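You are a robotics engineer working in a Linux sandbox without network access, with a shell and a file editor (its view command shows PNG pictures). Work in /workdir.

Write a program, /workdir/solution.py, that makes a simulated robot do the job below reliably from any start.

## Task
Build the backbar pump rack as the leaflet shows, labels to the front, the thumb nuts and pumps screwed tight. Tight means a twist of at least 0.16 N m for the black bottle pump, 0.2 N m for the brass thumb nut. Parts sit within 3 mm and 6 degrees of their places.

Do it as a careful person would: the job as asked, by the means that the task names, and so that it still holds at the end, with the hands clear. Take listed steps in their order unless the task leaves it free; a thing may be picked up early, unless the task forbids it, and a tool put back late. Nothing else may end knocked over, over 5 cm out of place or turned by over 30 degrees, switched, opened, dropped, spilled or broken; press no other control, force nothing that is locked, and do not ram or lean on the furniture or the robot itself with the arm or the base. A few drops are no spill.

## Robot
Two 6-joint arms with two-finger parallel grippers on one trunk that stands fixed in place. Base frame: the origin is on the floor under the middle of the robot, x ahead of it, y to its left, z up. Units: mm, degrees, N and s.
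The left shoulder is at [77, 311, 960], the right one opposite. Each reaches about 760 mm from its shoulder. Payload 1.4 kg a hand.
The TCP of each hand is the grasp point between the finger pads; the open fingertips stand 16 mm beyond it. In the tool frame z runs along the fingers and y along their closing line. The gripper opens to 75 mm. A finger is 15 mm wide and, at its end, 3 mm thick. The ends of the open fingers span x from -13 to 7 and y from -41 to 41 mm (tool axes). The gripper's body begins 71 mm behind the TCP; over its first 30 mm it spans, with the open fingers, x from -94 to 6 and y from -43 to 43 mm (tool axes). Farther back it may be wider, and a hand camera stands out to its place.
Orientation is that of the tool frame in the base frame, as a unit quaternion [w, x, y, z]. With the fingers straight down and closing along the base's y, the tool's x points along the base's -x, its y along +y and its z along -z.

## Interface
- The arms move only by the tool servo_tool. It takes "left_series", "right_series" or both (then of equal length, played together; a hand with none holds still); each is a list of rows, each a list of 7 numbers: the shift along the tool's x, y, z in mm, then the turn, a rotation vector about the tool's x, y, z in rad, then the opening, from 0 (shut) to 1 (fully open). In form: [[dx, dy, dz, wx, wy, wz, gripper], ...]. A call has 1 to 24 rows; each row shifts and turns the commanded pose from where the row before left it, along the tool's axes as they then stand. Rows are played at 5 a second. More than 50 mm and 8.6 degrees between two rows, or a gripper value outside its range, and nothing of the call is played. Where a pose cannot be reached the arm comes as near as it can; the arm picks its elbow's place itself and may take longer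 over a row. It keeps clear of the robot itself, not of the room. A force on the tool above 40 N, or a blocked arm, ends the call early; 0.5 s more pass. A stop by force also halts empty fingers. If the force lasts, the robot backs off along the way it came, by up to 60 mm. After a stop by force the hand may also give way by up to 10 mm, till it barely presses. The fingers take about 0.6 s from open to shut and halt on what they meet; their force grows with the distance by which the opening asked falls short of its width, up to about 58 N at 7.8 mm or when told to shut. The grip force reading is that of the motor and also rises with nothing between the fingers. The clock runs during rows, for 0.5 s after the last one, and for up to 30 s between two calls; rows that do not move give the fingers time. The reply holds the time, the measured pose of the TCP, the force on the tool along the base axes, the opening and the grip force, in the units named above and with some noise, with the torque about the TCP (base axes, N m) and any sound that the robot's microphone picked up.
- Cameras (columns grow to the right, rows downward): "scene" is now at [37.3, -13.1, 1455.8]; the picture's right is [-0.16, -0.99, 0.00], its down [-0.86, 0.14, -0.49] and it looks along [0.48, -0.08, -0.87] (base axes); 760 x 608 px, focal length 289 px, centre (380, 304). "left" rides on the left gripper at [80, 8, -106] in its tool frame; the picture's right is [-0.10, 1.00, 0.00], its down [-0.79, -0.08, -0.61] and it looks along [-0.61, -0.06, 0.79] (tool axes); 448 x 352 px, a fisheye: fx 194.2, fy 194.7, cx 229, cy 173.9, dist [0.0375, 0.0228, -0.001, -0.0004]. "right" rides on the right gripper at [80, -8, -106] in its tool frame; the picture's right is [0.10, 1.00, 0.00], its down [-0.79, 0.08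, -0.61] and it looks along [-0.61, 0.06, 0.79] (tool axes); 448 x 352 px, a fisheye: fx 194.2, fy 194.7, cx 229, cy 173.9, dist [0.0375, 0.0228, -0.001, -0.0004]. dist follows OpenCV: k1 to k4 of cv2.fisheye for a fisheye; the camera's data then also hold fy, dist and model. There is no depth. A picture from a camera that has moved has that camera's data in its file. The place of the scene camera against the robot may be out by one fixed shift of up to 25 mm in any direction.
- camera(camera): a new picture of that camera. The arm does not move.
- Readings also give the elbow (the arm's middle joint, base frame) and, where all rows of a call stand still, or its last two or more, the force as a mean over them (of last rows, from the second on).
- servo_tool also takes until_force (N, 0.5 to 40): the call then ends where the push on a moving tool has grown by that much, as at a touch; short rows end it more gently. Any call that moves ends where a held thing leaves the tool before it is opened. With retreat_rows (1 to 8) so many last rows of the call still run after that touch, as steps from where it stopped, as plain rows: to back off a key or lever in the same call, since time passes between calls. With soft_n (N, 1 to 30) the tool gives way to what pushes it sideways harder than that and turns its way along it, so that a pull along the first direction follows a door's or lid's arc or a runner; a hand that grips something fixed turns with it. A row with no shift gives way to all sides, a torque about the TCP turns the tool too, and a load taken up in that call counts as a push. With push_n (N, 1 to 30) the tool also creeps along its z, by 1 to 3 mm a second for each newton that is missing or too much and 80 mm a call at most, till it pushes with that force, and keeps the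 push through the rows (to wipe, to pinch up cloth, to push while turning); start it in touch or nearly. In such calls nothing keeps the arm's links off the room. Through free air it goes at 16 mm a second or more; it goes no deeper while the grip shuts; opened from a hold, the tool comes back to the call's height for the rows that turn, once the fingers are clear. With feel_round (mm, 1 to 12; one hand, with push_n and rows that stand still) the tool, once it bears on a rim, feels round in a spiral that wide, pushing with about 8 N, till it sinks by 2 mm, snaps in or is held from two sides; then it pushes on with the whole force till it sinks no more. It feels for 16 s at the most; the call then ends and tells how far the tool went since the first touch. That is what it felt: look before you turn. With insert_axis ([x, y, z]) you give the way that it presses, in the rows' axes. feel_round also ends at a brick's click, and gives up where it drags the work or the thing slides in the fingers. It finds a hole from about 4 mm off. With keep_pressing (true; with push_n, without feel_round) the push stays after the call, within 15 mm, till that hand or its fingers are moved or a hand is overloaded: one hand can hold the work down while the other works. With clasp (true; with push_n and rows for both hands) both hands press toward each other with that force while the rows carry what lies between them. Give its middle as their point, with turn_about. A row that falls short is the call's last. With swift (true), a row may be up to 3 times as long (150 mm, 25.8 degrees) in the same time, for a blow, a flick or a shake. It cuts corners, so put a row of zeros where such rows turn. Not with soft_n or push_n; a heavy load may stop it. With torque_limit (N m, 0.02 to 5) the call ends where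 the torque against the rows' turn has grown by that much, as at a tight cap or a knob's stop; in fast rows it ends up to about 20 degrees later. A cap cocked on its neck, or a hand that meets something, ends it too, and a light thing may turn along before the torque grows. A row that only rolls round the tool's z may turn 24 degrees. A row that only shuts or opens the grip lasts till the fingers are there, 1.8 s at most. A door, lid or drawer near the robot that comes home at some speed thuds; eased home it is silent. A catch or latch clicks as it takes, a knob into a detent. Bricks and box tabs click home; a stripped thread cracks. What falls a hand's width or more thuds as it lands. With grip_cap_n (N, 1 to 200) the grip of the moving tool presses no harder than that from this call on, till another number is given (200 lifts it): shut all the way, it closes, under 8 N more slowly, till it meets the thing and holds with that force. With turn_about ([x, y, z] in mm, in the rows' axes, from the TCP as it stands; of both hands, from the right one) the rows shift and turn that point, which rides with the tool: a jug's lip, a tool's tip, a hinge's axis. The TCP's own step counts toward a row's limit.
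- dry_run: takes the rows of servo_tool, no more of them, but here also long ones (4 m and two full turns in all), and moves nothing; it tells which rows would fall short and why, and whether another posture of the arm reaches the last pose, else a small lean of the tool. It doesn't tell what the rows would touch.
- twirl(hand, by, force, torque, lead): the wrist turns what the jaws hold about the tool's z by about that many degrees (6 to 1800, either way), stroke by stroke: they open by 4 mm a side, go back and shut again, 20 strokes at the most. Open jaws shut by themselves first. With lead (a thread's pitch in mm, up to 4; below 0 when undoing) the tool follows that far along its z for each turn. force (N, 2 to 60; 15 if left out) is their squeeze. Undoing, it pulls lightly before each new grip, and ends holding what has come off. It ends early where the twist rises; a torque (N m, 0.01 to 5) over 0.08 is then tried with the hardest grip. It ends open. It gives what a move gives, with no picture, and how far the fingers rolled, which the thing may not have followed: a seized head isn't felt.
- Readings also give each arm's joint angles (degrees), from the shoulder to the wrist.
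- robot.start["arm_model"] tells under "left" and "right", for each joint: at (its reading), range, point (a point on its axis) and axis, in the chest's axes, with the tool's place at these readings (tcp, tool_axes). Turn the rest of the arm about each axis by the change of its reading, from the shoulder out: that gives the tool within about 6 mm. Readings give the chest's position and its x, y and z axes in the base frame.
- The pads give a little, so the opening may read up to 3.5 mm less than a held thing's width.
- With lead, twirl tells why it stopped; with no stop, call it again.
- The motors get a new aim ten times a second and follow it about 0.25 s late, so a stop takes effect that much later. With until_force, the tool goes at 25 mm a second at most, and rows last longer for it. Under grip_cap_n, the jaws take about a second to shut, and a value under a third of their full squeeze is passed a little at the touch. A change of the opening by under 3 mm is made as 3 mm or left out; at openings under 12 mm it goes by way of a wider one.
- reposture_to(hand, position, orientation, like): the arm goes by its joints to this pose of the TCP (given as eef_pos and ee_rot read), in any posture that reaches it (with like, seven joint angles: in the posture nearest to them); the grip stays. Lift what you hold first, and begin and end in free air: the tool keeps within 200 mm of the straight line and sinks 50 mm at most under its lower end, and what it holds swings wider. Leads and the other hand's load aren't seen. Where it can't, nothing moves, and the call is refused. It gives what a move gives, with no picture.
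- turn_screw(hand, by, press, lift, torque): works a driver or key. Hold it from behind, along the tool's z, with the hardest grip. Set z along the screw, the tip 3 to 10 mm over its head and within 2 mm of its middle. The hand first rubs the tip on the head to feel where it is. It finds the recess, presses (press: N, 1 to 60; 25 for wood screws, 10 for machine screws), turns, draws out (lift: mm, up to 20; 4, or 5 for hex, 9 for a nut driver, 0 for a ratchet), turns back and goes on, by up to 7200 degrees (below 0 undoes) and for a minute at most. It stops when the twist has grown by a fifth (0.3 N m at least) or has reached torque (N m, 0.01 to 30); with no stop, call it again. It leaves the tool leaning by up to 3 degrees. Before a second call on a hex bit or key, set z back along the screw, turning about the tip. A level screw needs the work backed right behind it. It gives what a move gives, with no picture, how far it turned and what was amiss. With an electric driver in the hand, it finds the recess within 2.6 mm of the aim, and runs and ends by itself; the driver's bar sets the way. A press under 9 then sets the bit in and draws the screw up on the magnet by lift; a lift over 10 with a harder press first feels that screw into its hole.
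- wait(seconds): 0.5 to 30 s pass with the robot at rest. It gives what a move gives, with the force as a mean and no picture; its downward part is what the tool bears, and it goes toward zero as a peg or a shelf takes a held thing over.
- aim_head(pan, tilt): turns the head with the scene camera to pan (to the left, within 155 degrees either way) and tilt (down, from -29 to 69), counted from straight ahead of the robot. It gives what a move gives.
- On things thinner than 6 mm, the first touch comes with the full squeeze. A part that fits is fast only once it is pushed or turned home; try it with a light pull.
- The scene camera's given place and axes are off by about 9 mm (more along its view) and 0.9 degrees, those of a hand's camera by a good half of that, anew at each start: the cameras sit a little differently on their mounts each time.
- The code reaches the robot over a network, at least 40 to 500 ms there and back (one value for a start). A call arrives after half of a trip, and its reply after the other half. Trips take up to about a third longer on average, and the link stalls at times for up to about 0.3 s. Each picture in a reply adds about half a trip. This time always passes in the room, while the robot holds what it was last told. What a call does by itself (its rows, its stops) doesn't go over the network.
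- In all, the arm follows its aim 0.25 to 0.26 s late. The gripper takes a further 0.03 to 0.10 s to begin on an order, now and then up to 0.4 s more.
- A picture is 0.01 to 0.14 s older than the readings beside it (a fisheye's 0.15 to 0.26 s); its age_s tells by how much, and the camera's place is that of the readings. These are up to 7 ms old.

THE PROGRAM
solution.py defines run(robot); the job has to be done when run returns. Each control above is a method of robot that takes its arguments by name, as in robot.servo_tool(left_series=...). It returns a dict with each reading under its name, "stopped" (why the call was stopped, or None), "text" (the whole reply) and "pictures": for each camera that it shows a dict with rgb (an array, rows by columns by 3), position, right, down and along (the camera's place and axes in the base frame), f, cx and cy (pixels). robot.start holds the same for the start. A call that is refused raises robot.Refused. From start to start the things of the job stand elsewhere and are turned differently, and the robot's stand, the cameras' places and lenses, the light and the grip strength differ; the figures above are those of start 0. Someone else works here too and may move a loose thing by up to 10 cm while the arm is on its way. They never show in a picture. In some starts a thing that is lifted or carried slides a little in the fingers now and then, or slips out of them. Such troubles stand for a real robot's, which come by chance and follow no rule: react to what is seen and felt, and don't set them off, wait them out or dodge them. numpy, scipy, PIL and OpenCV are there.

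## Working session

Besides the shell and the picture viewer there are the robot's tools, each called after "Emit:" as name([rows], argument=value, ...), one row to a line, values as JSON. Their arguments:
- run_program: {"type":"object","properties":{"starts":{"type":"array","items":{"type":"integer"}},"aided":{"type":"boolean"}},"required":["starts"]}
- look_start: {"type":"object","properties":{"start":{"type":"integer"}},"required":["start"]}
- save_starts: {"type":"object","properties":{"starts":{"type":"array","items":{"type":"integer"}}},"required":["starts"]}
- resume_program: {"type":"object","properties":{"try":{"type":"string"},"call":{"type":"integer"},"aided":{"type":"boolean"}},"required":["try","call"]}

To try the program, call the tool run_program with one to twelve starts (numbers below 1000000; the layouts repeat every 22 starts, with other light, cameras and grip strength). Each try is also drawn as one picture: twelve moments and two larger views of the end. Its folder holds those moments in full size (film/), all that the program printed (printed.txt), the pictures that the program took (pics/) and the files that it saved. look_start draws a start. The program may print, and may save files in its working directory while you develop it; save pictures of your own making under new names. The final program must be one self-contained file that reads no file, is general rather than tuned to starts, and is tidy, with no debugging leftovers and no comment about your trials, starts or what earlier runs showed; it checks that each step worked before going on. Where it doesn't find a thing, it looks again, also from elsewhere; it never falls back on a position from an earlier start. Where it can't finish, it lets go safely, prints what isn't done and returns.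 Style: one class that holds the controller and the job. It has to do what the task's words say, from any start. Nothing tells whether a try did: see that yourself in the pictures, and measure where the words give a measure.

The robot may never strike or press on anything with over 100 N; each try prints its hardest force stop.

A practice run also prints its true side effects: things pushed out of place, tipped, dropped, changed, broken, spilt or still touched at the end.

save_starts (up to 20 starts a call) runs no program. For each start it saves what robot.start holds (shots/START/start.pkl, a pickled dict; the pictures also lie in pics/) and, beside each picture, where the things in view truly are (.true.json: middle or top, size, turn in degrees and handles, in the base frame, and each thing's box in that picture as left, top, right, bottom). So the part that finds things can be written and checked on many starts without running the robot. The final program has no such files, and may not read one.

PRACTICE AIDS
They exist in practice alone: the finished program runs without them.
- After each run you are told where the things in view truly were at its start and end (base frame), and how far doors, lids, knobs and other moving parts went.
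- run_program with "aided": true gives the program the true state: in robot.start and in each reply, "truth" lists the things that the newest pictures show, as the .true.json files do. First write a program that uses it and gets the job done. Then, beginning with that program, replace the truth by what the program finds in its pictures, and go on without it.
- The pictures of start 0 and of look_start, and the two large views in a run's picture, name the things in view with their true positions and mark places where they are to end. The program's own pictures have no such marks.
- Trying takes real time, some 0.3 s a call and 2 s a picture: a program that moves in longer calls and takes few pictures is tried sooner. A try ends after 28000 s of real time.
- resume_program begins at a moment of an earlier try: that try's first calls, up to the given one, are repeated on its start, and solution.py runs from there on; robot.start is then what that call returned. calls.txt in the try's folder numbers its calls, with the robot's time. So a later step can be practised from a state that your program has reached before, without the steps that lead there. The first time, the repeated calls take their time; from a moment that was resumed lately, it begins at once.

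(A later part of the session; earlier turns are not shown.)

```bash
cd /workdir; ls runs/037* | head -40; cat tools/drop1.py
```

```text
runs/037_start0:
calls.txt
film
film.png
log.pkl
log.txt
pics
printed.txt
solution.py

runs/037_start1:
calls.txt
film
film.png
log.pkl
log.txt
pics
printed.txt
solution.py

runs/037_start10:
calls.txt
film
film.png
log.pkl
log.txt
pics
printed.txt
solution.py

runs/037_start11:
calls.txt
film
film.png
log.pkl
log.txt
pics
printed.txt
solution.py

import random
class Dropped(Trouble): pass
def drop_job(d,names,host,seats,rnd):
    """takes a part, and lets go of it somewhere on its way"""
    hand=d.fetch(names,host,seats);held=d.held[hand];how=held.how
    drive=d.drive
    def cut(h,path,*a,**k):
        n=len(path);i=rnd.randint(max(n//8,1),n-1)
        op=np.where(np.arange(n)>=i,held.width+16,0)[:min(i+4,n)]
        log('DROP',held.name,'row',i,'of',n,'at',(d.tool(h,path[i])@held.pose)[:3,3])
        d.drops.append((held.name,d.tool(h,path[i])@held.pose))
        try: drive(h,path[:len(op)],openings=op)
        except Trouble as t: log('  ',t)
        raise Dropped('dropped')
    d.drive=cut
    try: d.travel(hand,shift(-how.aside)@shift(z=how.depth+how.over+(how.tail+12 if how.tail else 24))@d.place_of(held)@inverse(held.pose))
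    finally: del d.drive
def job(d):
    d.drops=[];s=round(FIRST[0][0]*1000+FIRST[0][1]*10);rnd=random.Random(s);S=assembly_steps()
    d.survey();d.mark('surveyed')
    pre={0:-8,1:-15,2:-30,3:-20}.get(START()%22 if START()>=0 else 9)
    todo=[11,12,4,5,8,7]+rnd.sample([3,9,10],2)+[0,1]
    if pre:
        d.build(*S[2]);enter=d.enter
        tt=d.take_thread
        def take_thread(hand):
            d.follow(hand,shift(z=6)@d.carried(hand)@turn(2,np.linspace(0,0,2))@inverse(d.held[hand].pose),free=False)
            return tt(hand)
        hov=d.hover
        d.hover=lambda hand,pose,enough: hov(hand,pose@turn(2,pre),enough)
        try: d.build(*S[6]);n=d.built[-1];log('PUMP',pre,d.parts[n].to_go,d.tru(n),d.tru('green bottle'))
        except Trouble as t: log('FAILED',t)
        del d.hover
        todo=[11,4,8,0]
    for k in todo:
        names,host,seats=S[k];names=[n for n in names if n in d.parts and n not in d.built]
        if host not in d.built: host,seats='rack',(shift(PAN_X,0,BASE_TOP) if k==10 else shift(POCKET_X,{6:-72,7:0,8:72}[k],BASE_TOP))@seats
        log('=== STEP',k,names)
        try: drop_job(d,names,host,seats,rnd)
        except Trouble as t:
            log('T',t)
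            for h in SIDE:
                if d.held[h] and (isinstance(t,Dropped) or not d.holds(h)): d.held[h]=None
            try:
                for h in SIDE:
                    if not isinstance(t,Dropped): d.free_hand(h)
            except Trouble as t: log('T2',t)
    for h in SIDE: d.park(h)
    d.mark('dropped');views=[v for h in SIDE for v in d.take_tour(h)];d.mark('toured');d.save()
    T=d.robot.truth
    for name,pose in d.drops:
        w=name.split();key={'nut':'thumb nut','pump':'bottle pump','keeper':'keeper','pan':'drip pan'}.get(w[0],w[0])
        c=[t for v in views for t in v.truth if key in t['name'] and (w[-1].isdigit() or w[-1] in t['name'])]
        c=[t for t in c if all(np.linalg.norm(apply(d.base['left'],t['centre'])[:2]-p.pose[:2,3])>14 for p in d.parts.values() if p.name.split()[0]==w[0] and w[-1].isdigit())]
        c=list({tuple(t['centre']):t for t in c}.values())
        for t in c: log('LANDED',name,pose[:3,3],apply(d.base['left'],t['centre']),t)
        if not c: continue
        t=min(c,key=lambda t:np.linalg.norm(apply(d.base['left'],t['centre'])[:2]-pose[:2,3])) if not w[-1].isdigit() else c[[n for n,_ in d.drops if n.split()[0]==w[0]].index(name)%len(c)]
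        at=apply(d.base['left'],t['centre'])
        if at[2]<-20: continue
        h=min(SIDE,key=lambda h:np.linalg.norm(apply(d.base[h],shoulder(h))-at));to=at-apply(d.base[h],shoulder(h))
        try:
            d.use(h);d.opening[h]=60
            for p in d.viewpoints(h,name,shift(*at[:2],max(at[2],35))@pointing(np.degrees(np.arctan2(to[1],to[0])),35)):
                d.travel(h,p);d.look(h)
        except Trouble as e: log('T3',e)
        d.mark('seen '+name,truth=t)
```

```bash
cd /workdir; cat src/10_geometry.py src/20_camera.py
```

```text
"""Builds the backbar pump rack with two soft arms.

The arms are calibrated from their own cameras, every part is located by fitting
its shape to the pictures, and every step is looked at again before the next.
Lengths are in mm and angles in degrees.
"""
import collections
import contextlib
import copy
import functools
import itertools

import cv2
import numpy as np
from scipy import ndimage, sparse
from scipy.spatial import ConvexHull
from scipy.spatial.transform import Rotation

# ------------------------------------------------------------------ poses

X, Y, Z = np.eye(3)


def unit(v):
    v = np.asarray(v, float)
    return v / (np.linalg.norm(v, axis=-1, keepdims=True) + 1e-12)


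def wrap(angle, period=360):
    return (angle + period / 2) % period - period / 2


def shift(x=0.0, y=0.0, z=0.0):
    x, y, z = np.broadcast_arrays(x, y, z)
    pose = np.tile(np.eye(4), x.shape + (1, 1))
    pose[..., 0, 3], pose[..., 1, 3], pose[..., 2, 3] = x, y, z
    return pose


def turn(axis, angle):
    """Pose turned about the axis 0, 1 or 2; angle may be an array."""
    angle = np.radians(angle)
    pose = np.tile(np.eye(4), np.shape(angle) + (1, 1))
    i, j = (axis + 1) % 3, (axis + 2) % 3
    pose[..., i, i] = pose[..., j, j] = np.cos(angle)
    pose[..., j, i], pose[..., i, j] = np.sin(angle), -np.sin(angle)
    return pose


def flat_pose(x, y, z, yaw=0.0):
    return shift(x, y, z) @ turn(2, yaw)


def inverse(pose):
    return np.linalg.inv(pose)


def apply(pose, points):
    return np.asarray(points, float) @ np.swapaxes(pose[..., :3, :3], -1, -2) + (
        pose[..., None, :3, 3] if np.ndim(points) > 1 else pose[..., :3, 3])


def from_twist(twist):
    pose = shift(*twist[:3])
    pose[:3, :3] = Rotation.from_rotvec(twist[3:], degrees=True).as_matrix()
    return pose


def to_twist(pose):
    return np.r_[pose[:3, 3], Rotation.from_matrix(pose[:3, :3]).as_rotvec(degrees=True)]


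def yaw_of(pose):
    return np.degrees(np.arctan2(pose[1, 0], pose[0, 0]))


def lean_of(pose):
    return np.degrees(np.arccos(np.clip(pose[2, 2], -1, 1)))


def between(start, end, step, swing):
    """Poses along the straight way from start to end, without start."""
    twist = to_twist(inverse(start) @ end)
    count = int(np.ceil(max(np.linalg.norm(twist[:3]) / step, np.linalg.norm(twist[3:]) / swing, 1e-6)))
    return np.array([start @ from_twist(twist * (i + 1) / count) for i in range(count)])


def pointing(azimuth, tilt):
    """Tool with a level closing line, its fingers tilted from straight down toward azimuth."""
    return turn(2, azimuth) @ turn(1, 180 - np.asarray(tilt, float))


# ------------------------------------------------------------------ arms

SIDE = {"left": 1, "right": -1}
JOINT_MIN = np.array([-148.0, -88, 2, -88, 2, -118])
JOINT_MAX = np.array([66.0, 118, 175, 88, 178, 118])  # the first keeps the arm off the robot's chest
UPPER_ARM, FOREARM, WRIST, FLANGE = 264.0, (245.0, 60.0), 74.0, (166.3, -44.0)
FRICTION = np.array([(-0.27, -1.0, -0.75, -0.5, -0.5, -0.4),  # how far a joint trails its command, going back
                     (0.27, 0.78, 0.3, 0.55, 0.5, 0.42)])  # and forth
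SCATTER = np.array([0.08, 0.14, 0.3, 0.17, 0.13, 0.13])  # how far from its aim it comes to rest
RUN_UP = np.array([0.4, 0.9, 0.9, 0.9, 0.9, 0.9])  # the way that it needs to end one move like another
OPEN = 75.0
BACKLASH = np.array([0.13, 0.06, 0.03, 0.03, 0.08, 0.05])
FLEX = np.array([0.0, 0.045, 0.1, 0.4, 0.5, 0.3])  # degrees per N m
ERROR_SPREAD = np.r_[0.8, 0.4, 0.5, 2, 2, 3.5,  # the joints' zeros
                     0.6, 0.6, 0.6, 0.35, 0.35, 0.35,  # the camera's seat
                     7, 4, 4, 0.3, 0.6, 0.1]  # the shoulder's seat


def shoulder(hand):
    return np.array([60.0, 300.0 * SIDE[hand], 960.0])


def links(hand, joints):
    """Frames of the six joints and of the tool."""
    side, q = SIDE[hand], np.moveaxis(np.asarray(joints, float), -1, 0)
    steps = (shift(*shoulder(hand)) @ turn(2, -side * q[0]),
             shift(20) @ turn(1, q[1]),
             shift(z=UPPER_ARM) @ turn(1, q[2] - 90),
             shift(FOREARM[0], 0, FOREARM[1]) @ turn(1, q[3]),
             shift(WRIST) @ turn(2, side * (q[4] - 90)),
             turn(0, -side * q[5]),
             shift(FLANGE[0], 0, FLANGE[1]) @ turn(1, 90))
    return list(itertools.accumulate(steps, np.matmul))


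def forward(hand, joints):
    return links(hand, joints)[-1]


def solve_arm(hand, pose):
    """Joint angles for tool poses, and what is to spare of reach and joint ranges."""
    side, fore = SIDE[hand], np.hypot(*FOREARM)
    wrist = pose[..., :3, 3] - FLANGE[0] * pose[..., :3, 2] + FLANGE[1] * pose[..., :3, 0] - shoulder(hand)
    azimuth = np.degrees(np.arctan2(wrist[..., 1], wrist[..., 0]))
    local = turn(2, -azimuth) @ pose
    pitch = wrap(np.degrees(np.arctan2(-local[..., 2, 2], local[..., 0, 2])) - 90) + 90
    yaw = np.degrees(np.arcsin(np.clip(local[..., 1, 2], -1, 1)))
    out = np.hypot(wrist[..., 0], wrist[..., 1]) - 20 - WRIST * np.cos(np.radians(pitch))
    up = wrist[..., 2] + WRIST * np.sin(np.radians(pitch))
    span = np.hypot(out, up)

    def corner(a, b, c):
        return np.degrees(np.arccos(np.clip((a * a + b * b - c * c) / (2 * a * b), -1, 1)))

    lift = np.degrees(np.arctan2(out, up)) - corner(UPPER_ARM, span, fore)
    elbow = 180 - corner(UPPER_ARM, fore, span) + np.degrees(np.arctan2(FOREARM[1], FOREARM[0]))
    rest = turn(2, -yaw) @ turn(1, -pitch) @ local
    roll = -side * np.degrees(np.arctan2(rest[..., 2, 1], rest[..., 1, 1]))
    joints = np.stack([-side * azimuth, lift, elbow, pitch - lift - elbow + 90, 90 + side * yaw, roll], -1)
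    in_range = np.minimum(joints - JOINT_MIN, JOINT_MAX - joints).min(-1)
    return joints, np.minimum(UPPER_ARM + fore - span, 2 * in_range)


def jacobian(hand, joints, point):
    """Shift of a point that rides with the tool, and the tool's turn, per degree of each joint."""
    side, frames = SIDE[hand], links(hand, joints)
    axes = np.array([f[:3, :3] @ a for f, a in zip(frames, (-side * Z, Y, Y, Y, side * Z, -side * X))])
    arms = point - np.array([f[:3, 3] for f in frames[:6]])
    return np.r_[np.radians(np.cross(axes, arms).T), axes.T]


def best_steps(slope, miss):
    """The steps of those joints that, for all their scatter, should leave least of a miss."""
    options = []
    for chosen in itertools.product((0, 1), repeat=6):
        used = slope * chosen
        steps = np.linalg.solve(used.T @ used + 0.03 * np.eye(6), used.T @ miss)
        options.append((miss @ (miss - used @ steps) + np.sum((0.6 * SCATTER * used) ** 2) + 0.02 * sum(chosen), steps))
    return min(options, key=lambda option: option[0])[1]


def sag(hand, joints):
    """How far the links bend under their own weight, joint by joint."""
    frames = links(hand, joints)
    masses = ((1.15, frames[2][:3, 3], 2), (0.9, frames[3][:3, 3], 3), (0.9, apply(frames[6], [-40, 0, -120]), 6))
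    torque = sum(-9.81e-3 * kg * np.degrees(jacobian(hand, joints, at)[2]) * (np.arange(6) < carried_by)
                 for kg, at, carried_by in masses)
    return FLEX * torque


# ------------------------------------------------------------------ cameras

class View:
    """A picture with its lens and the pose of its camera."""

    def __init__(self, picture, hand=None):
        self.rgb, self.hand = np.ascontiguousarray(picture["rgb"], np.uint8), hand
        self.focal = np.array([picture["f"], picture.get("fy", picture["f"])])
        self.centre = np.array([picture["cx"], picture["cy"]])
        self.fisheye = picture.get("dist")
        left, _, right = np.linalg.svd(np.array([picture["right"], picture["down"], picture["along"]], float).T)
        self.pose = shift(*picture["position"])
        self.pose[:3, :3] = left @ right
        self.joints = self.opening = self.mount = None

    @property
    def blind(self):
        """The solids of the camera's own gripper."""
        if self.mount is None:
            return np.zeros((0, 10, 4))
        return Part("gripper", gripper_shape(round(self.opening)), self.pose @ inverse(self.mount)).planes(1.2)

    def tint(self, gains):
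        self.rgb = np.rint(self.rgb * gains).clip(0, 255).astype(np.uint8)

    def _stretch(self, angle):
        return 1 + sum(k * angle ** (2 * i + 2) for i, k in enumerate(self.fisheye))

    def lens(self, points):
        """Pixels of points given in the camera's frame."""
        if self.fisheye is None:
            scale = 1 / np.maximum(points[..., 2], 1e-3)
        else:
            radius = np.hypot(points[..., 0], points[..., 1]) + 1e-9
            angle = np.arctan2(radius, points[..., 2])
            scale = angle * self._stretch(np.minimum(angle, 1.6)) / radius
        return points[..., :2] * scale[..., None] * self.focal + self.centre

    def project(self, points):
        return self.lens((np.asarray(points, float) - self.pose[:3, 3]) @ self.pose[:3, :3])

    def bearings(self, pixels):
        """Unit rays through pixels, in the camera's frame."""
        plane = (np.asarray(pixels, float) - self.centre) / self.focal
        radius = np.linalg.norm(plane, axis=-1, keepdims=True) + 1e-9
        angle = np.arctan(radius)
        if self.fisheye is not None:
            for _ in range(10):
                angle = radius / self._stretch(angle)
        return np.concatenate([plane * np.sin(angle) / radius, np.cos(angle)], -1)

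    def on_level(self, pixels, height):
        rays = self.bearings(pixels) @ self.pose[:3, :3].T
        return self.pose[:3, 3] + rays * (height - self.pose[2, 3]) / np.minimum(rays[..., 2:], -1e-3)

    def inside(self, pixels, border=3):
        height, width = self.rgb.shape[:2]
        ok = np.all((pixels >= border) & (pixels <= [width - 1 - border, height - 1 - border]), -1)
        if self.fisheye is not None:
            ok &= np.linalg.norm(pixels - self.centre, axis=-1) < LENS_CIRCLE - border
        return ok

    def open_sight(self, known=()):
        """1 where the picture shows the room, 0 where it shows known parts, the camera's own gripper or nothing."""
        height, width = self.rgb.shape[:2]
        pixels = np.stack(np.meshgrid(np.arange(2, width, 4), np.arange(2, height, 4)), -1).reshape(-1, 2)
        clear = self.inside(pixels) & ~hidden(apply(self.pose, 500 * self.bearings(pixels)), self.pose[:3, 3], self.blind)
        clear = cv2.resize(clear.reshape(height // 4, -1).astype(np.float32), (width, height), interpolation=cv2.INTER_NEAREST)
        for part in known:
            for points in part.shape.wires:
                local = apply(inverse(self.pose) @ part.pose, points)
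                if local[:, 2].min() > 0:
                    cv2.fillConvexPoly(clear, cv2.convexHull(np.rint(self.lens(local).clip(-2000, 2000)).astype(np.int32)), 0)
        return clear


LENS_CIRCLE = 226


def find_features(view, mask):
    sift = cv2.SIFT_create(1200, contrastThreshold=0.015, enable_precise_upscale=True)
    points, codes = sift.detectAndCompute(cv2.cvtColor(view.rgb, cv2.COLOR_RGB2GRAY), mask.astype(np.uint8))
    if codes is None:
        return np.zeros((0, 2)), np.zeros((0, 128), np.float32)
    pixels = np.array([p.pt for p in points])
    first = np.unique(pixels.round(2), axis=0, return_index=True)[1]
    return pixels[first], np.sqrt(codes[first] / codes[first].sum(1, keepdims=True))


def match_features(first, second):
    """Index pairs of features that are each other's clear best."""
    if min(len(first), len(second)) < 2:
        return np.zeros((0, 2), int)
    gap = np.sqrt(np.maximum(2 - 2 * first @ second.T, 0))
    best, two = gap.argmin(1), np.partition(gap, 1, axis=1)
    clear = (two[:, 0] < 0.78 * two[:, 1]) & (gap.argmin(0)[best] == np.arange(len(best)))
    return np.c_[np.flatnonzero(clear), best[clear]]


def landmarks(views, pixels, matches, tolerance):
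    """Chains matches into points in space; gives the points and rows of view, point, pixel."""
    first = np.r_[0, np.cumsum([len(p) for p in pixels])]
    owner = np.repeat(np.arange(len(views)), np.diff(first))
    rays = np.concatenate([v.bearings(p) @ v.pose[:3, :3].T for v, p in zip(views, pixels)])
    eyes = np.array([v.pose[:3, 3] for v in views])[owner]
    a, b = np.concatenate([m + first[[i, j]] for (i, j), m in matches.items()]).T
    meet = np.abs(np.sum(unit(np.cross(eyes[b] - eyes[a], rays[a])) * rays[b], 1)) < tolerance
    graph = sparse.coo_matrix((np.ones(meet.sum()), (a[meet], b[meet])), (len(rays),) * 2)
    count, chain = sparse.csgraph.connected_components(graph, directed=False)
    across = np.eye(3) - rays[:, :, None] * rays[:, None]
    normal, pull = np.tile(1e-9 * np.eye(3), (count, 1, 1)), np.zeros((count, 3, 1))
    np.add.at(normal, chain, across)
    np.add.at(pull, chain, across @ eyes[:, :, None])
    points = np.linalg.solve(normal, pull)[..., 0]
    depth = np.sum((points[chain] - eyes) * rays, 1)
    miss = np.linalg.norm(np.cross(points[chain] - eyes, rays), axis=1)
    size = np.bincount(chain)
    good = size >= 3
    good &= np.bincount(np.unique(np.c_[chain, owner], axis=0)[:, 0]) == size
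    good[chain[(depth < 60) | (depth > 8000) | (miss > 1.2 * tolerance * depth)]] = False
    used = good[chain]
    return points[good], owner[used], (np.cumsum(good) - 1)[chain[used]], np.concatenate(pixels)[used]


def reduce_bundle(views, points, seen_in, seen_point, seen_at):
    """Normal equations for steps of the cameras, and a function that lets the points follow them."""
    poses = np.array([v.pose for v in views])[seen_in]
    local = np.einsum("nji,nj->ni", poses[:, :3, :3], points[seen_point] - poses[:, :3, 3])
    nudged = local[:, None] + np.r_[np.zeros((1, 3)), 0.01 * np.eye(3)]
    pixels = np.zeros((len(local), 4, 2))
    for i, view in enumerate(views):
        pixels[seen_in == i] = view.lens(nudged[seen_in == i])
    miss = seen_at - pixels[:, 0]
    error = np.linalg.norm(miss, axis=1)
    weight = 1 / (0.35 * np.hypot(1, error / max(0.4, 2 * np.median(error))))
    slope = (pixels[:, 1:] - pixels[:, :1]).transpose(0, 2, 1) / 0.01 * weight[:, None, None]
    miss = (miss * weight[:, None]).ravel()

    def blocks(values, column, columns):
        size = (2 * len(values), values.shape[2] * columns)
        return sparse.bsr_matrix((values, column, np.arange(len(values) + 1)), size).tocsr()

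    by_camera = blocks(np.concatenate([-slope, np.radians(np.cross(slope, local[:, None]))], 2), seen_in, len(views))
    slope = slope @ poses[:, :3, :3].transpose(0, 2, 1)
    by_point = blocks(slope, seen_point, len(points))
    own = np.zeros((len(points), 3, 3))
    np.add.at(own, seen_point, slope.transpose(0, 2, 1) @ slope)
    own += 1e-5 * np.trace(own, axis1=1, axis2=2)[:, None, None] * np.eye(3)
    own = sparse.bsr_matrix((np.linalg.inv(own), np.arange(len(points)), np.arange(len(points) + 1))).tocsr()
    mixed, pull = by_camera.T @ by_point, by_point.T @ miss

    def follow(step):
        move = (own @ (pull - mixed.T @ step)).reshape(-1, 3)
        limit = 0.4 * np.linalg.norm(points - poses[:, :3, 3].mean(0), axis=1, keepdims=True)
        return points + move * np.minimum(1, limit / (np.linalg.norm(move, axis=1, keepdims=True) + 1e-9))

    normal = (by_camera.T @ by_camera - mixed @ own @ mixed.T).toarray()
    return normal, by_camera.T @ miss - mixed @ (own @ pull), follow, np.median(error)
```

```bash
cd /workdir; cat src/30_shapes.py src/40_fitting.py
```

```text
# ------------------------------------------------------------------ shapes

PRINTED = -1e-6  # in place of a radius: the edge of something printed on its first face


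class Shape:
    """Convex solids for hiding and bumping, and samples along the edges for fitting.

    A sample is a point, its edge's direction, the two faces that meet there and the edge's radius.
    """

    def __init__(self, colour=None):
        self.colour, self.samples, self.wires = colour, np.zeros((0, 13)), []
        self.solids, self.bounds, self.skin = np.zeros((0, 10, 4)), np.zeros((0, 2, 3)), np.zeros((0, 3))

    @staticmethod
    def count(length):
        return int(np.ceil(1.3 * np.sqrt(length)))

    def solid(self, corners):
        corners = np.array(corners, float)
        planes = np.unique(ConvexHull(corners).equations.round(4) * [1, 1, 1, -1] + 0.0, axis=0)
        self.solids = np.r_[self.solids, np.resize(planes, (1, 10, 4))]
        self.bounds = np.r_[self.bounds, [[corners.min(0), corners.max(0)]]]
        touches = np.abs(corners @ planes[:, :3].T - planes[:, 3]) < 0.1
        lines = [np.linspace(corners[a], corners[b], 2 + int(np.linalg.norm(corners[a] - corners[b]) / 8))[1:-1]
                 for a, b in np.argwhere(np.triu(touches.astype(int) @ touches.T, 1) >= 2)]
        self.wires.append(np.concatenate([corners] + lines))
        self.skin = np.concatenate(self.wires)
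        return self

    def block(self, *spans):
        return self.solid(list(itertools.product(*spans)))

    def prism(self, x, y, zs, radius):
        ring = apply(turn(2, np.arange(8) * 45.0 + 22.5), 1.04 * radius * X)
        return self.solid(np.r_[ring + [x, y, zs[0]], ring + [x, y, zs[1]]])

    def edge(self, points, direction, face, other, radius=0.0):
        columns = np.broadcast_arrays(points, direction, face, other)
        self.samples = np.r_[self.samples, np.c_[np.hstack(columns), np.full(len(points), radius)]]
        return self

    def line(self, start, end, face, other, radius=0.0):
        start, end = np.asarray(start, float), np.asarray(end, float)
        count = self.count(np.linalg.norm(end - start))
        points = start + (np.arange(count)[:, None] + 0.5) / count * (end - start)
        return self.edge(points, unit(end - start), face, other, radius)

    def outline(self, *spans, radius=0.0, corner=0.0, sense=1, axes=(0, 1, 2), ends=(0, 1)):
        """Edges of a box; radius rounds them all, corner the upright ones; sense -1 makes it a recess."""
        spans = np.array(spans, float)
        for axis in axes:
            i, j = (axis + 1) % 3, (axis + 2) % 3
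            rounding, short = (max(radius, corner), radius) if axis == 2 else (radius, max(radius, corner))
            for a, b in itertools.product((0, 1), repeat=2):
                if axis == 2 or (a if i == 2 else b) in ends:
                    faces = np.eye(3)[[i, j]] * [[2 * a - 1], [2 * b - 1]]
                    middle = spans[[i, j], [a, b]] @ np.abs(faces) - rounding * faces.sum(0)
                    start, end = middle + np.outer(spans[axis] + [short, -short], np.eye(3)[axis])
                    self.line(start, end, *(faces * [sense, sense, 1]), rounding)
        return self

    def box(self, *spans, **rounding):
        return self.block(*spans).outline(*spans, **rounding)

    def recess(self, xs, ys, top):
        return self.outline(xs, ys, (top, top), sense=-1, axes=(0, 1), ends=(1,))

    def rim(self, x, y, z, radius, face=1, sense=1):
        out = apply(turn(2, np.linspace(0, 360, 2 * self.count(6 * radius), endpoint=False)), X)
        return self.edge([x, y, z] + radius * out, np.cross(Z, out), face * Z, sense * out)

    def rod(self, x, y, zs, radius, rims=(0, 1)):
        for way in (1, -1):
            self.line(*[[x, y, z] for z in zs[::way]], 0 * Z, 0 * Z, radius)
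        for end in rims:
            self.rim(x, y, zs[end], radius, 2 * end - 1)
        return self.prism(x, y, zs, radius)


class Part:
    """A thing with a shape and a pose."""

    def __init__(self, name, shape, pose):
        self.name, self.shape, self.pose = name, shape, pose

    def planes(self, grown=0.0):
        planes = self.shape.solids.copy()
        planes[..., :3] = planes[..., :3] @ self.pose[:3, :3].T
        planes[..., 3] += planes[..., :3] @ self.pose[:3, 3] + grown
        return planes


def about(middle, size):
    return middle - size / 2, middle + size / 2


# The parts' frames lie under their middles, with the axes of the rack when they are in place:
# x to the back, y to the left, z up.
COLOURS = ("purple", "orange", "green")
PITCH, POST_Y = 72.0, 123.0
POCKET_X, PAN_X, SLOT_X = 42.3, -23.0, -66.3
BASE_TOP, BLOCK_TOP, RAIL_TOP, POST_TOP, STUD_TOP = 6.9, 28.2, 18.8, 108.1, 122.0
NECK_TOP, PLATE, TUBE, COLLAR_SEAT = 122.6, 4.6, 96.0, 109.4
STAND_TOP, STAND_PITCH, REST_TOP, HOLDER_FLOOR = 103.0, 75.0, 14.0, 5.0
LEAFLET_LEAN, TABLE_SKIN = 30.0, 4.2


def rack_shape():
    shape = Shape("grey").box((-75, 75), (-135, 135), (0, BASE_TOP))
    shape.box(about(POCKET_X, 60.4), about(0, 208.2), (BASE_TOP, BLOCK_TOP))
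    shape.box(about(SLOT_X + 0.2, 16.2), about(0, 207.8), (BASE_TOP, RAIL_TOP))
    for y in (-PITCH, 0, PITCH):
        shape.recess(about(POCKET_X, 49.5), about(y, 49.5), BLOCK_TOP)
        shape.recess(about(SLOT_X, 6.4), about(y, 51.3), RAIL_TOP)
    for side in (-1, 1):
        shape.rod(POCKET_X, side * POST_Y, (BASE_TOP, POST_TOP), 7, rims=(1,))
        shape.rod(POCKET_X, side * POST_Y, (POST_TOP, STUD_TOP), 2.3, rims=(1,))
        for x, y in ((28.6, 85), (-28.6, 85), (0, 104.1)):
            shape.prism(PAN_X + x, side * y, (BASE_TOP, 15.7), 2.5)
    return shape


def bottle_shape(colour):
    shape = Shape(colour).box(about(0, 46.4), about(0, 46.4), (0, 96.9), radius=3.5)
    for side in (-1, 1):
        corners = [(side * 23.4, y, z) for y, z in ((-18, 33.5), (18, 33.5), (18, 83.8), (-18, 83.8))]
        for start, end, inward in zip(corners, corners[1:] + corners[:1], (Z, -Y, -Z, Y)):
            shape.line(start, end, side * X, inward, PRINTED)
    return shape.rod(0, 0, (99.3, NECK_TOP), 11.3, rims=(1,)).rim(0, 0, NECK_TOP, 9.6, sense=-1)


def keeper_shape():
    shape = Shape("grey").box(about(0, 40), about(0, 270), (0, PLATE))
    for y, radius in ((-POST_Y, 3.4), (-PITCH, 13.2), (0, 13.2), (PITCH, 13.2), (POST_Y, 3.4)):
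        shape.rim(0, y, PLATE, radius, sense=-1)
    return shape


def pump_shape():
    shape = Shape("black").rod(0, 0, (0, 17.8), 16).rod(0, 0, (19.5, 24.2), 9, rims=(1,))
    shape.rod(0, 0, (24.2, 33.4), 4.5, rims=()).rod(0, 0, (33.4, 42), 11.3)
    return shape.box((-27.7, -11), about(0, 7.6), (35.3, 41.6), radius=1).prism(0, 0, (-TUBE, 0), 2)


def pan_shape():
    shape = Shape("black").outline(about(0, 48.6), about(0, 199), (0, 15.6), radius=1, corner=3)
    for side in (-1, 1):
        shape.block(about(side * 23, 2.6), about(0, 199), (0, 15.6))
        shape.block(about(0, 48.6), about(side * 98.2, 2.6), (0, 15.6))
    return shape.block(about(0, 46), about(0, 196), (0, 2))


def grate_shape():
    shape = Shape("grey").outline(about(0, 39.8), about(0, 187.6), (10.1, 10.1), axes=(0, 1), ends=(1,))
    return shape.block(about(0, 39.8), about(0, 187.6), (0, 10.1)).rod(0, 0, (10.1, 24.7), 6.2)


def stand_shape():
    shape = Shape("wood").box(about(0, 226), about(0, 46), (STAND_TOP - 5, STAND_TOP))
    for side in (-1, 1):
        shape.block(about(side * 110, 6), about(0, 46), (0, STAND_TOP - 5))
    return shape


def leaflet_shape():
    shape, tip = Shape("white").outline((0, 0), about(0, 421), (3, 306), axes=(1, 2)), turn(1, LEAFLET_LEAN)
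    shape.samples[:, :12] = (shape.samples[:, :12].reshape(-1, 3) @ tip[:3, :3].T).reshape(-1, 12)
    return shape.solid([(x, y, z) for x, z in ((0, 0), (153, 265), (160, 265), (160, 0)) for y in (-210, 210)])


SHAPES = {"rack": rack_shape(), "keeper": keeper_shape(), "pump": pump_shape(), "pan": pan_shape(),
          "grate": grate_shape(), "stand": stand_shape(), "leaflet": leaflet_shape(),
          "nut": Shape("brass").rod(0, 0, (5, 13), 12.9).rod(0, 0, (0, 5), 7, rims=(0,)).rim(0, 0, 13, 3.05, sense=-1),
          "holder": Shape("wood").box(about(0, 32), about(0, 224), (0, 16)),
          "deck": Shape().block((-95, 153), about(0, 886), (825, 862)),
          "rest": Shape("wood").block((-23, 23), (-107, -93), (0, REST_TOP)).block((-23, 23), (93, 107), (0, REST_TOP)),
          **{f"{colour} bottle": bottle_shape(colour) for colour in COLOURS},
          **{f"{colour} tag": Shape(colour).box(about(0, 4.6), about(0, 49.6), (0, 36)) for colour in COLOURS}}
TABLE = Part("table", Shape().block((-260, 380), about(0, 900), (-40, TABLE_SKIN)), np.eye(4))


@functools.lru_cache(maxsize=200)
def gripper_shape(opening, margin=0.0):
    """Fingers, body, wrist and camera in the tool's frame; all but the fingers are grown by margin."""
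    shape = Shape("black")
    sections = ((16, -4, 7, 2.5), (-12, -26, 7.5, 7), (-68, -78, 8, 29))  # z, least and most x, thickness
    for side in (-1, 1):
        for pair in (sections[:2], sections[1:]):
            shape.solid([(x, side * (opening / 2 + y), z) for z, *xs, thick in pair for x in xs for y in (0, thick)])
    grown = np.array([-margin, margin])
    shape.block(*(np.array([(-94, 6), (-46, 46), (-100, -65)]) + grown))
    shape.block(*(np.array([(-75, -13), (-31, 31), (-220, -100)]) + grown))
    if margin:
        shape.block(*(np.array([(-13, 78), (-14, 14), (-130, -116)]) + grown))
        cube = list(itertools.product(*(np.array([(-12, 12), (-20, 20), (-12, 12)]) + grown)))
        shape.solid(apply(shift(87, 0, -116) @ turn(1, -37.6), cube))
    return shape


def finger_outline():
    """The silhouette of the open fingers and the wrist, as the hand's own camera sees it."""
    shape = Shape("black")
    outer = np.array([(7.15, 39.6, 14), (7.35, 44.2, -12.75), (8, 58.8, -49.7)])
    inner = np.array([(-4.85, 37.1, 13), (-16.5, 37.3, 0.95), (-51.6, 39.35, -40)])
    for side in (-1, 1):
        for corners, facing in ((outer, side), (inner, -side)):
            for start, end in zip(corners, corners[1:]):
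                shape.line(start * [1, side, 1], end * [1, side, 1], X, facing * Y)
        shape.line((7.15, side * 37.5, 13.8), (7.15, side * 38.5, 13.8), X, Z)
        shape.line(*[(-43.1, 0, z) for z in (-95, -125)[::side]], 0 * Z, 0 * Z, 28.2)
    return shape


def depth_in(points, planes):
    """The least distance of points from solids; it is negative inside one."""
    if not len(points) or not len(planes):
        return np.inf
    flat = planes.transpose(1, 0, 2).reshape(-1, 4).astype(np.float32)
    return float((flat[:, :3] @ points.T.astype(np.float32) - flat[:, 3:]).reshape(10, -1).max(0).min())


def clearance(moving, poses, obstacles, enough=25.0, floor=True):
    """For each pose of the tool, the gap between parts that ride with it and the table or the obstacles."""
    skin = np.concatenate([apply(p.pose, p.shape.skin) for p in moving])
    planes = np.concatenate([p.planes() for p in moving])
    others = np.concatenate([apply(p.pose, p.shape.skin) for p in obstacles])
    solids = np.concatenate([p.planes() for p in obstacles])
    middle = np.concatenate([apply(p.pose, p.shape.bounds.mean(1)) for p in obstacles])
    half = np.concatenate([np.ptp(p.shape.bounds, axis=1) / 2 @ np.abs(p.pose[:3, :3]).T for p in obstacles]) + enough
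    low, high, gaps = skin.min(0) - enough, skin.max(0) + enough, []
    for pose in poses:
        points, local = apply(pose, skin), apply(inverse(pose), others)
        near = np.all((middle + half > points.min(0)) & (middle - half < points.max(0)), 1)
        top = (middle + half)[near, 2].max(initial=0)
        gaps.append(min(enough, points[:, 2].min() if floor else enough, depth_in(points[points[:, 2] < top], solids[near]),
                        depth_in(local[np.all((local > low) & (local < high), 1)], planes)))
    return np.array(gaps)


# ------------------------------------------------------------------ fitting shapes to pictures

BLOOM = 0.58  # pixels by which a bright face eats into a black one


def ramp(value, start, end):
    return np.clip((value - start) / (end - start), 0, 1)


def likeness(rgb, colour):
    """How well pixels go with a colour, from 0 to 1."""
    red, green, blue = np.moveaxis(np.log(rgb.astype(np.float32) + 6), -1, 0)
    warm, cool = red - green, blue - green
    if colour == "purple":
        return ramp(cool, -0.05, 0.25) * ramp(warm, 0.08, 0.22)
    if colour == "green":
        return ramp(warm, 0.0, -0.25) * ramp(cool, -0.1, -0.25)
    if colour == "orange":
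        return ramp(warm - cool, 0.72, 1.0) * ramp(warm, 0.27, 0.35)
    if colour == "tan":
        return ramp(warm - cool, 0.4, 0.68)
    if colour == "brass":
        return np.maximum(ramp(cool + 1.5 * warm, -0.1, -0.3) * ramp(warm, -0.15, -0.05), 0.5 * ramp(green, 5.4, 5.5))
    if colour == "wood":
        return ramp(warm - cool, 0.25, 0.45)
    grey = ramp(np.hypot(warm, cool), 0.3, 0.17)
    if colour == "black":
        return ramp(green, 4.9, 4.4) * np.maximum(grey, ramp(green, 4.1, 3.6))
    return grey * (ramp(green, 4.3, 4.9) if colour == "white" else ramp(green, 3.7, 4.2))


def hidden(points, eye, planes, own=False):
    """Whether solids lie between points and the eye; own solids don't hide what lies in them."""
    if not len(planes) or not len(points):
        return np.zeros(len(points), bool)
    flat = planes.reshape(-1, 4).astype(np.float32)
    outside = points.astype(np.float32) @ flat[:, :3].T - flat[:, 3]
    rate = unit(eye - points).astype(np.float32) @ flat[:, :3].T
    meet = (-outside / np.where(np.abs(rate) < 1e-6, 1e-6, rate)).reshape(len(points), *planes.shape[:2])
    entering = (rate <= -1e-6).reshape(meet.shape)
    enter, leave = np.where(entering, meet, -1e6).max(2), np.where(entering, 1e6, meet).min(2)
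    distance = np.linalg.norm(eye - points, axis=1, keepdims=True)
    return np.any((enter < leave) & ((enter if own else leave) > 0.8) & (enter < distance) & (leave < distance), 1)


def contour(part, view, blockers):
    """The part's edges that the view should show: points, pixels, outward pixel normals, pixels per mm."""
    samples, eye = part.shape.samples, view.pose[:3, 3]
    direction, face, other = (samples[:, i:i + 3] @ part.pose[:3, :3].T for i in (3, 6, 9))
    axis, radius = apply(part.pose, samples[:, :3]), samples[:, 12]
    out = unit(np.cross(direction, eye - axis))
    out *= np.where(np.sum(out * (face * (radius[:, None] >= 0) + other), 1, keepdims=True) < 0, -1, 1)
    facing = [np.sum(f * unit(eye - axis - radius[:, None] * f), 1) for f in (face, other)]
    shows = np.select([radius > 0, radius < 0], [facing[0] * facing[1] <= 0, facing[0] > 0.25], np.maximum(*facing) > 0.05)
    slope = np.clip(radius / np.linalg.norm(np.cross(direction, eye - axis), axis=1), 0, 0.9)[:, None]
    toward = unit(eye - axis - direction * np.sum(direction * (eye - axis), 1, keepdims=True))
    points = axis + radius[:, None] * (out * np.sqrt(1 - slope ** 2) + toward * slope)
    pixels = view.project(points)
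    index = np.flatnonzero(shows & view.inside(pixels))
    index = index[~hidden(points[index], eye, part.planes(-0.3), own=True)]
    others = [b.planes(-0.3) for b in blockers if b is not part] + [view.blind]
    index = index[~hidden(points[index], eye, np.concatenate(others))]
    points, pixels = points[index], pixels[index]
    motion = np.stack([view.project(points + 0.05 * e) - pixels for e in np.eye(3)], -1) / 0.05
    along = np.einsum("nij,nj->ni", motion, direction[index])
    normal = unit(along[:, ::-1] * [1, -1])
    gain = np.einsum("ni,nij->nj", normal, motion)
    sign = np.where(np.sum(gain * out[index], 1, keepdims=True) < 0, -1, 1)
    return index, points, pixels, normal * sign, gain * sign


def edge_strength(view, pixels, normal, reach, colour):
    """How much of an edge there is at half-pixel steps across each sample."""
    steps = np.arange(-2 * reach - 4, 2 * reach + 5)[None, :, None] / 2
    across = (pixels[:, None] + steps * normal[:, None]).astype(np.float32)
    along = (normal[:, None, ::-1] * [1, -1]).astype(np.float32)
    rgb = view.rgb.astype(np.float32)
    profile = sum(cv2.remap(rgb, across + k * along, None, cv2.INTER_CUBIC, borderMode=cv2.BORDER_REPLICATE)
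                  for k in (-1.1, 0, 1.1)).clip(0) / 3
    slope = 2 * np.sqrt(np.mean(ndimage.gaussian_filter1d(profile, 1.1, axis=1, order=1) ** 2, 2))[:, 4:-4]
    peak = np.ones(slope.shape, bool)
    peak[:, [0, -1]] = False
    peak[:, 1:-1] = (slope[:, 1:-1] >= slope[:, :-2]) & (slope[:, 1:-1] > slope[:, 2:])
    before, after = np.roll(slope, 1, 1), np.roll(slope, -1, 1)
    place = steps[:, 4:-4, 0] + 0.25 * (before - after) / np.minimum(before + after - 2 * slope, -1e-6)
    light = profile.mean(2) + 1
    place += BLOOM * (light[:, 7:-1] - light[:, 1:-7]) / (light[:, 7:-1] + light[:, 1:-7])
    gate = likeness(profile, "tan" if colour == "orange" else colour) if colour else np.ones(light.shape)
    gate = (0.15 + 0.85 * np.maximum(gate[:, 1:-7], gate[:, 2:-6])) * view.inside(across[:, 4:-4])
    return np.where(peak, place, 0), peak * gate * slope ** 2 / (slope ** 2 + 7 ** 2) * (slope > 2.5)


def fit(loose, parts, views, blockers=(), rounds=3):
    """Moves what is loose till the parts' edges lie on those in the views.

    loose lists groups as (parts or views, the frame they move in, spread of that twist).
    Gives for each part the share and the number of its samples that were found, and the twists' doubt.
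    """
    spread = np.concatenate([group[2] for group in loose]) + 1e-4
    state, random = np.zeros(len(spread)), np.random.default_rng(0)
    for stage in range(rounds):
        sights = [(part, view, *contour(part, view, list(parts) + list(blockers))) for part in parts for view in views]
        sights = [s for s in sights if len(s[2])]
        if not sights:
            return np.zeros(len(parts)), np.zeros(len(parts)), spread
        slope = np.concatenate([np.hstack([
            (any(part is m for m in members) - any(view is m for m in members))
            * np.c_[gain @ frame[:3, :3], np.radians(np.cross(points - frame[:3, 3], gain)) @ frame[:3, :3]]
            for members, frame, _ in loose]) for part, view, _, points, _, _, gain in sights])
        width = np.percentile(np.linalg.norm(slope * spread, axis=1), 80) if stage == 0 else 0
        reach = int(np.clip(2.5 * width + 3, 3 if stage > 1 else 5, 40))
        place, strength = map(np.concatenate, zip(*[
            edge_strength(view, pixels, normal, reach, part.shape.colour) for part, view, _, _, pixels, normal, _ in sights]))
        step = search(slope, strength, spread, width, random) if width > 0.8 else np.zeros(len(spread))
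        for blur in (1.2, 1.0, 0.8, 0.6, 0.5, 0.5):
            miss = place - (slope @ step)[:, None]
            belief = strength * np.exp(-0.5 * (miss / blur) ** 2)
            best = belief.argmax(1)[:, None]
            weight, miss = (np.take_along_axis(a, best, 1)[:, 0] for a in (belief, miss))
            normal = slope.T @ (weight[:, None] * slope) + np.diag(spread ** -2)
            step += np.linalg.solve(normal, slope.T @ (weight * miss) - (state + step) / spread ** 2)
        state += step
        for (members, frame, _), twist in zip(loose, step.reshape(-1, 6)):
            for member in members:
                member.pose = frame @ from_twist(twist) @ inverse(frame) @ member.pose
    owner = np.concatenate([np.full(len(s[2]), [p is s[0] for p in parts].index(True)) for s in sights])
    found = np.bincount(owner, (strength * (np.abs(place - (slope @ step)[:, None]) < 0.9)).max(1), len(parts))
    return found / np.maximum(np.bincount(owner, minlength=len(parts)), 1), found, np.sqrt(np.diag(np.linalg.inv(normal)))


def search(slope, strength, spread, width, random):
    """The step that puts most samples on edges, by drawing ever closer round the best so far."""
    rows = random.permutation(len(slope))[:400]
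    slope, strength, middle = slope[rows], strength[rows], strength.shape[1] // 2
    steps, scale = random.normal(size=(1500, len(spread))) * spread, 1.0
    while True:
        blur = max(0.7, 0.3 * width * scale)
        table = strength.copy()
        for k in range(1, int(5 * blur)):
            near = strength[:, k:], strength[:, :-k]
            for into, source in zip((table[:, :-k], table[:, k:]), near):
                np.maximum(into, source * np.exp(-0.125 * (k / blur) ** 2), out=into)
        table[:, [0, -1]] = table.mean(1, keepdims=True)
        column = np.clip(np.rint(2 * steps @ slope.T).astype(int) + middle, 0, 2 * middle)
        score = table[np.arange(len(rows)), column].sum(1) - np.sum((steps / spread) ** 2, 1) * len(rows) / 400
        best = steps[np.argsort(-score)[:25]]
        if width * scale < 0.5:
            return best[0]
        scale *= 0.55
        steps = np.r_[best, np.repeat(best, 24, 0) + random.normal(size=(600, len(spread))) * spread * scale * 0.5]


def grid(*axes):
    return np.array(list(itertools.product(*map(np.atleast_1d, axes))), float)


@functools.cache
def template(shape):
    """Points within a shape, and points in a band round it, by which to know it from above."""
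    if shape is SHAPES["rack"]:
        along, across = np.linspace(-128, 128, 14), np.linspace(-68, 68, 7)
        return grid(across, along, 8), np.r_[grid(across, (-146, 146), 8), grid((-88, 110), along, 8)]
    if shape is SHAPES["leaflet"]:
        tip, heights = turn(1, LEAFLET_LEAN), (30, 90, 150, 280)
        return (apply(tip, grid(0, np.linspace(-198, 198, 9), heights)),
                apply(tip, np.r_[grid(0, (-224, 224), heights), grid(0, np.linspace(-198, 198, 6), 325)]))
    random = np.random.default_rng(0)
    bounds = shape.bounds[shape.bounds[:, 1, 2] > 1]
    low, high = bounds[:, 0].min(0), bounds[:, 1].max(0)
    flat = high[2] < 30
    points = random.uniform(low - [10, 10, 0], high + [10, 10, 0], (6000, 3))
    points[:, 2] = min(high[2], 12) - 1 if flat else np.clip(np.round(points[:, 2] / 15) * 15, 15, high[2] - 4)
    outside = (points @ shape.solids[..., :3].transpose(0, 2, 1) - shape.solids[:, None, :, 3]).max(2).min(0)
    within = np.all((points[:, :2] > low[:2]) & (points[:, :2] < high[:2]), 1)
    return points[within if flat else outside < 0][:80], points[~within & (outside > 3)][:80]


def guesses(views, shape, height, known, middle, reach, yaws, count=4, cell=4):
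    """The likeliest upright poses of a shape at a height, by its colour in what the known parts leave of the views."""
    inner, outer = (points + height * Z for points in template(shape))
    margin = int(np.linalg.norm(np.r_[inner, outer][:, :2], axis=1).max() / cell) + 2
    size = (2 * np.asarray(reach) / cell).astype(int) + 1
    xs, ys = (middle[i] - reach[i] + cell * np.arange(-margin, size[i] + margin) for i in (0, 1))
    masks = [(likeness(view.rgb, shape.colour), view.open_sight(known)) for view in views]

    @functools.cache
    def level(z):
        cells = np.stack(np.broadcast_arrays(xs[:, None], ys, z), -1).astype(np.float32)
        total, weights = 0.01, 0.1
        for view, (like, clear) in zip(views, masks):
            pixels = view.project(cells).astype(np.float32)
            weight = cv2.remap(clear, pixels, None, cv2.INTER_NEAREST) * 1e5 / np.sum((cells - view.pose[:3, 3]) ** 2, -1)
            total, weights = total + weight * cv2.remap(like, pixels, None, cv2.INTER_LINEAR), weights + weight
        return (total / weights).astype(np.float32)

    def mean_at(points):
        cells = np.rint(points[:, :2] / cell).astype(int) + margin
        return sum(level(round(z))[i:i + size[0], j:j + size[1]] for (i, j), z in zip(cells, points[:, 2])) / len(points)

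    score = np.array([mean_at(apply(turn(2, yaw), inner)) - mean_at(apply(turn(2, yaw), outer)) for yaw in yaws])
    found, apart = [], int(24 / cell)
    for _ in range(count):
        k, i, j = np.unravel_index(score.argmax(), score.shape)
        found.append((score[k, i, j], flat_pose(xs[i + margin], ys[j + margin], height, yaws[k])))
        score[:, max(i - apart, 0):i + apart + 1, max(j - apart, 0):j + apart + 1] = -1
    return found
```

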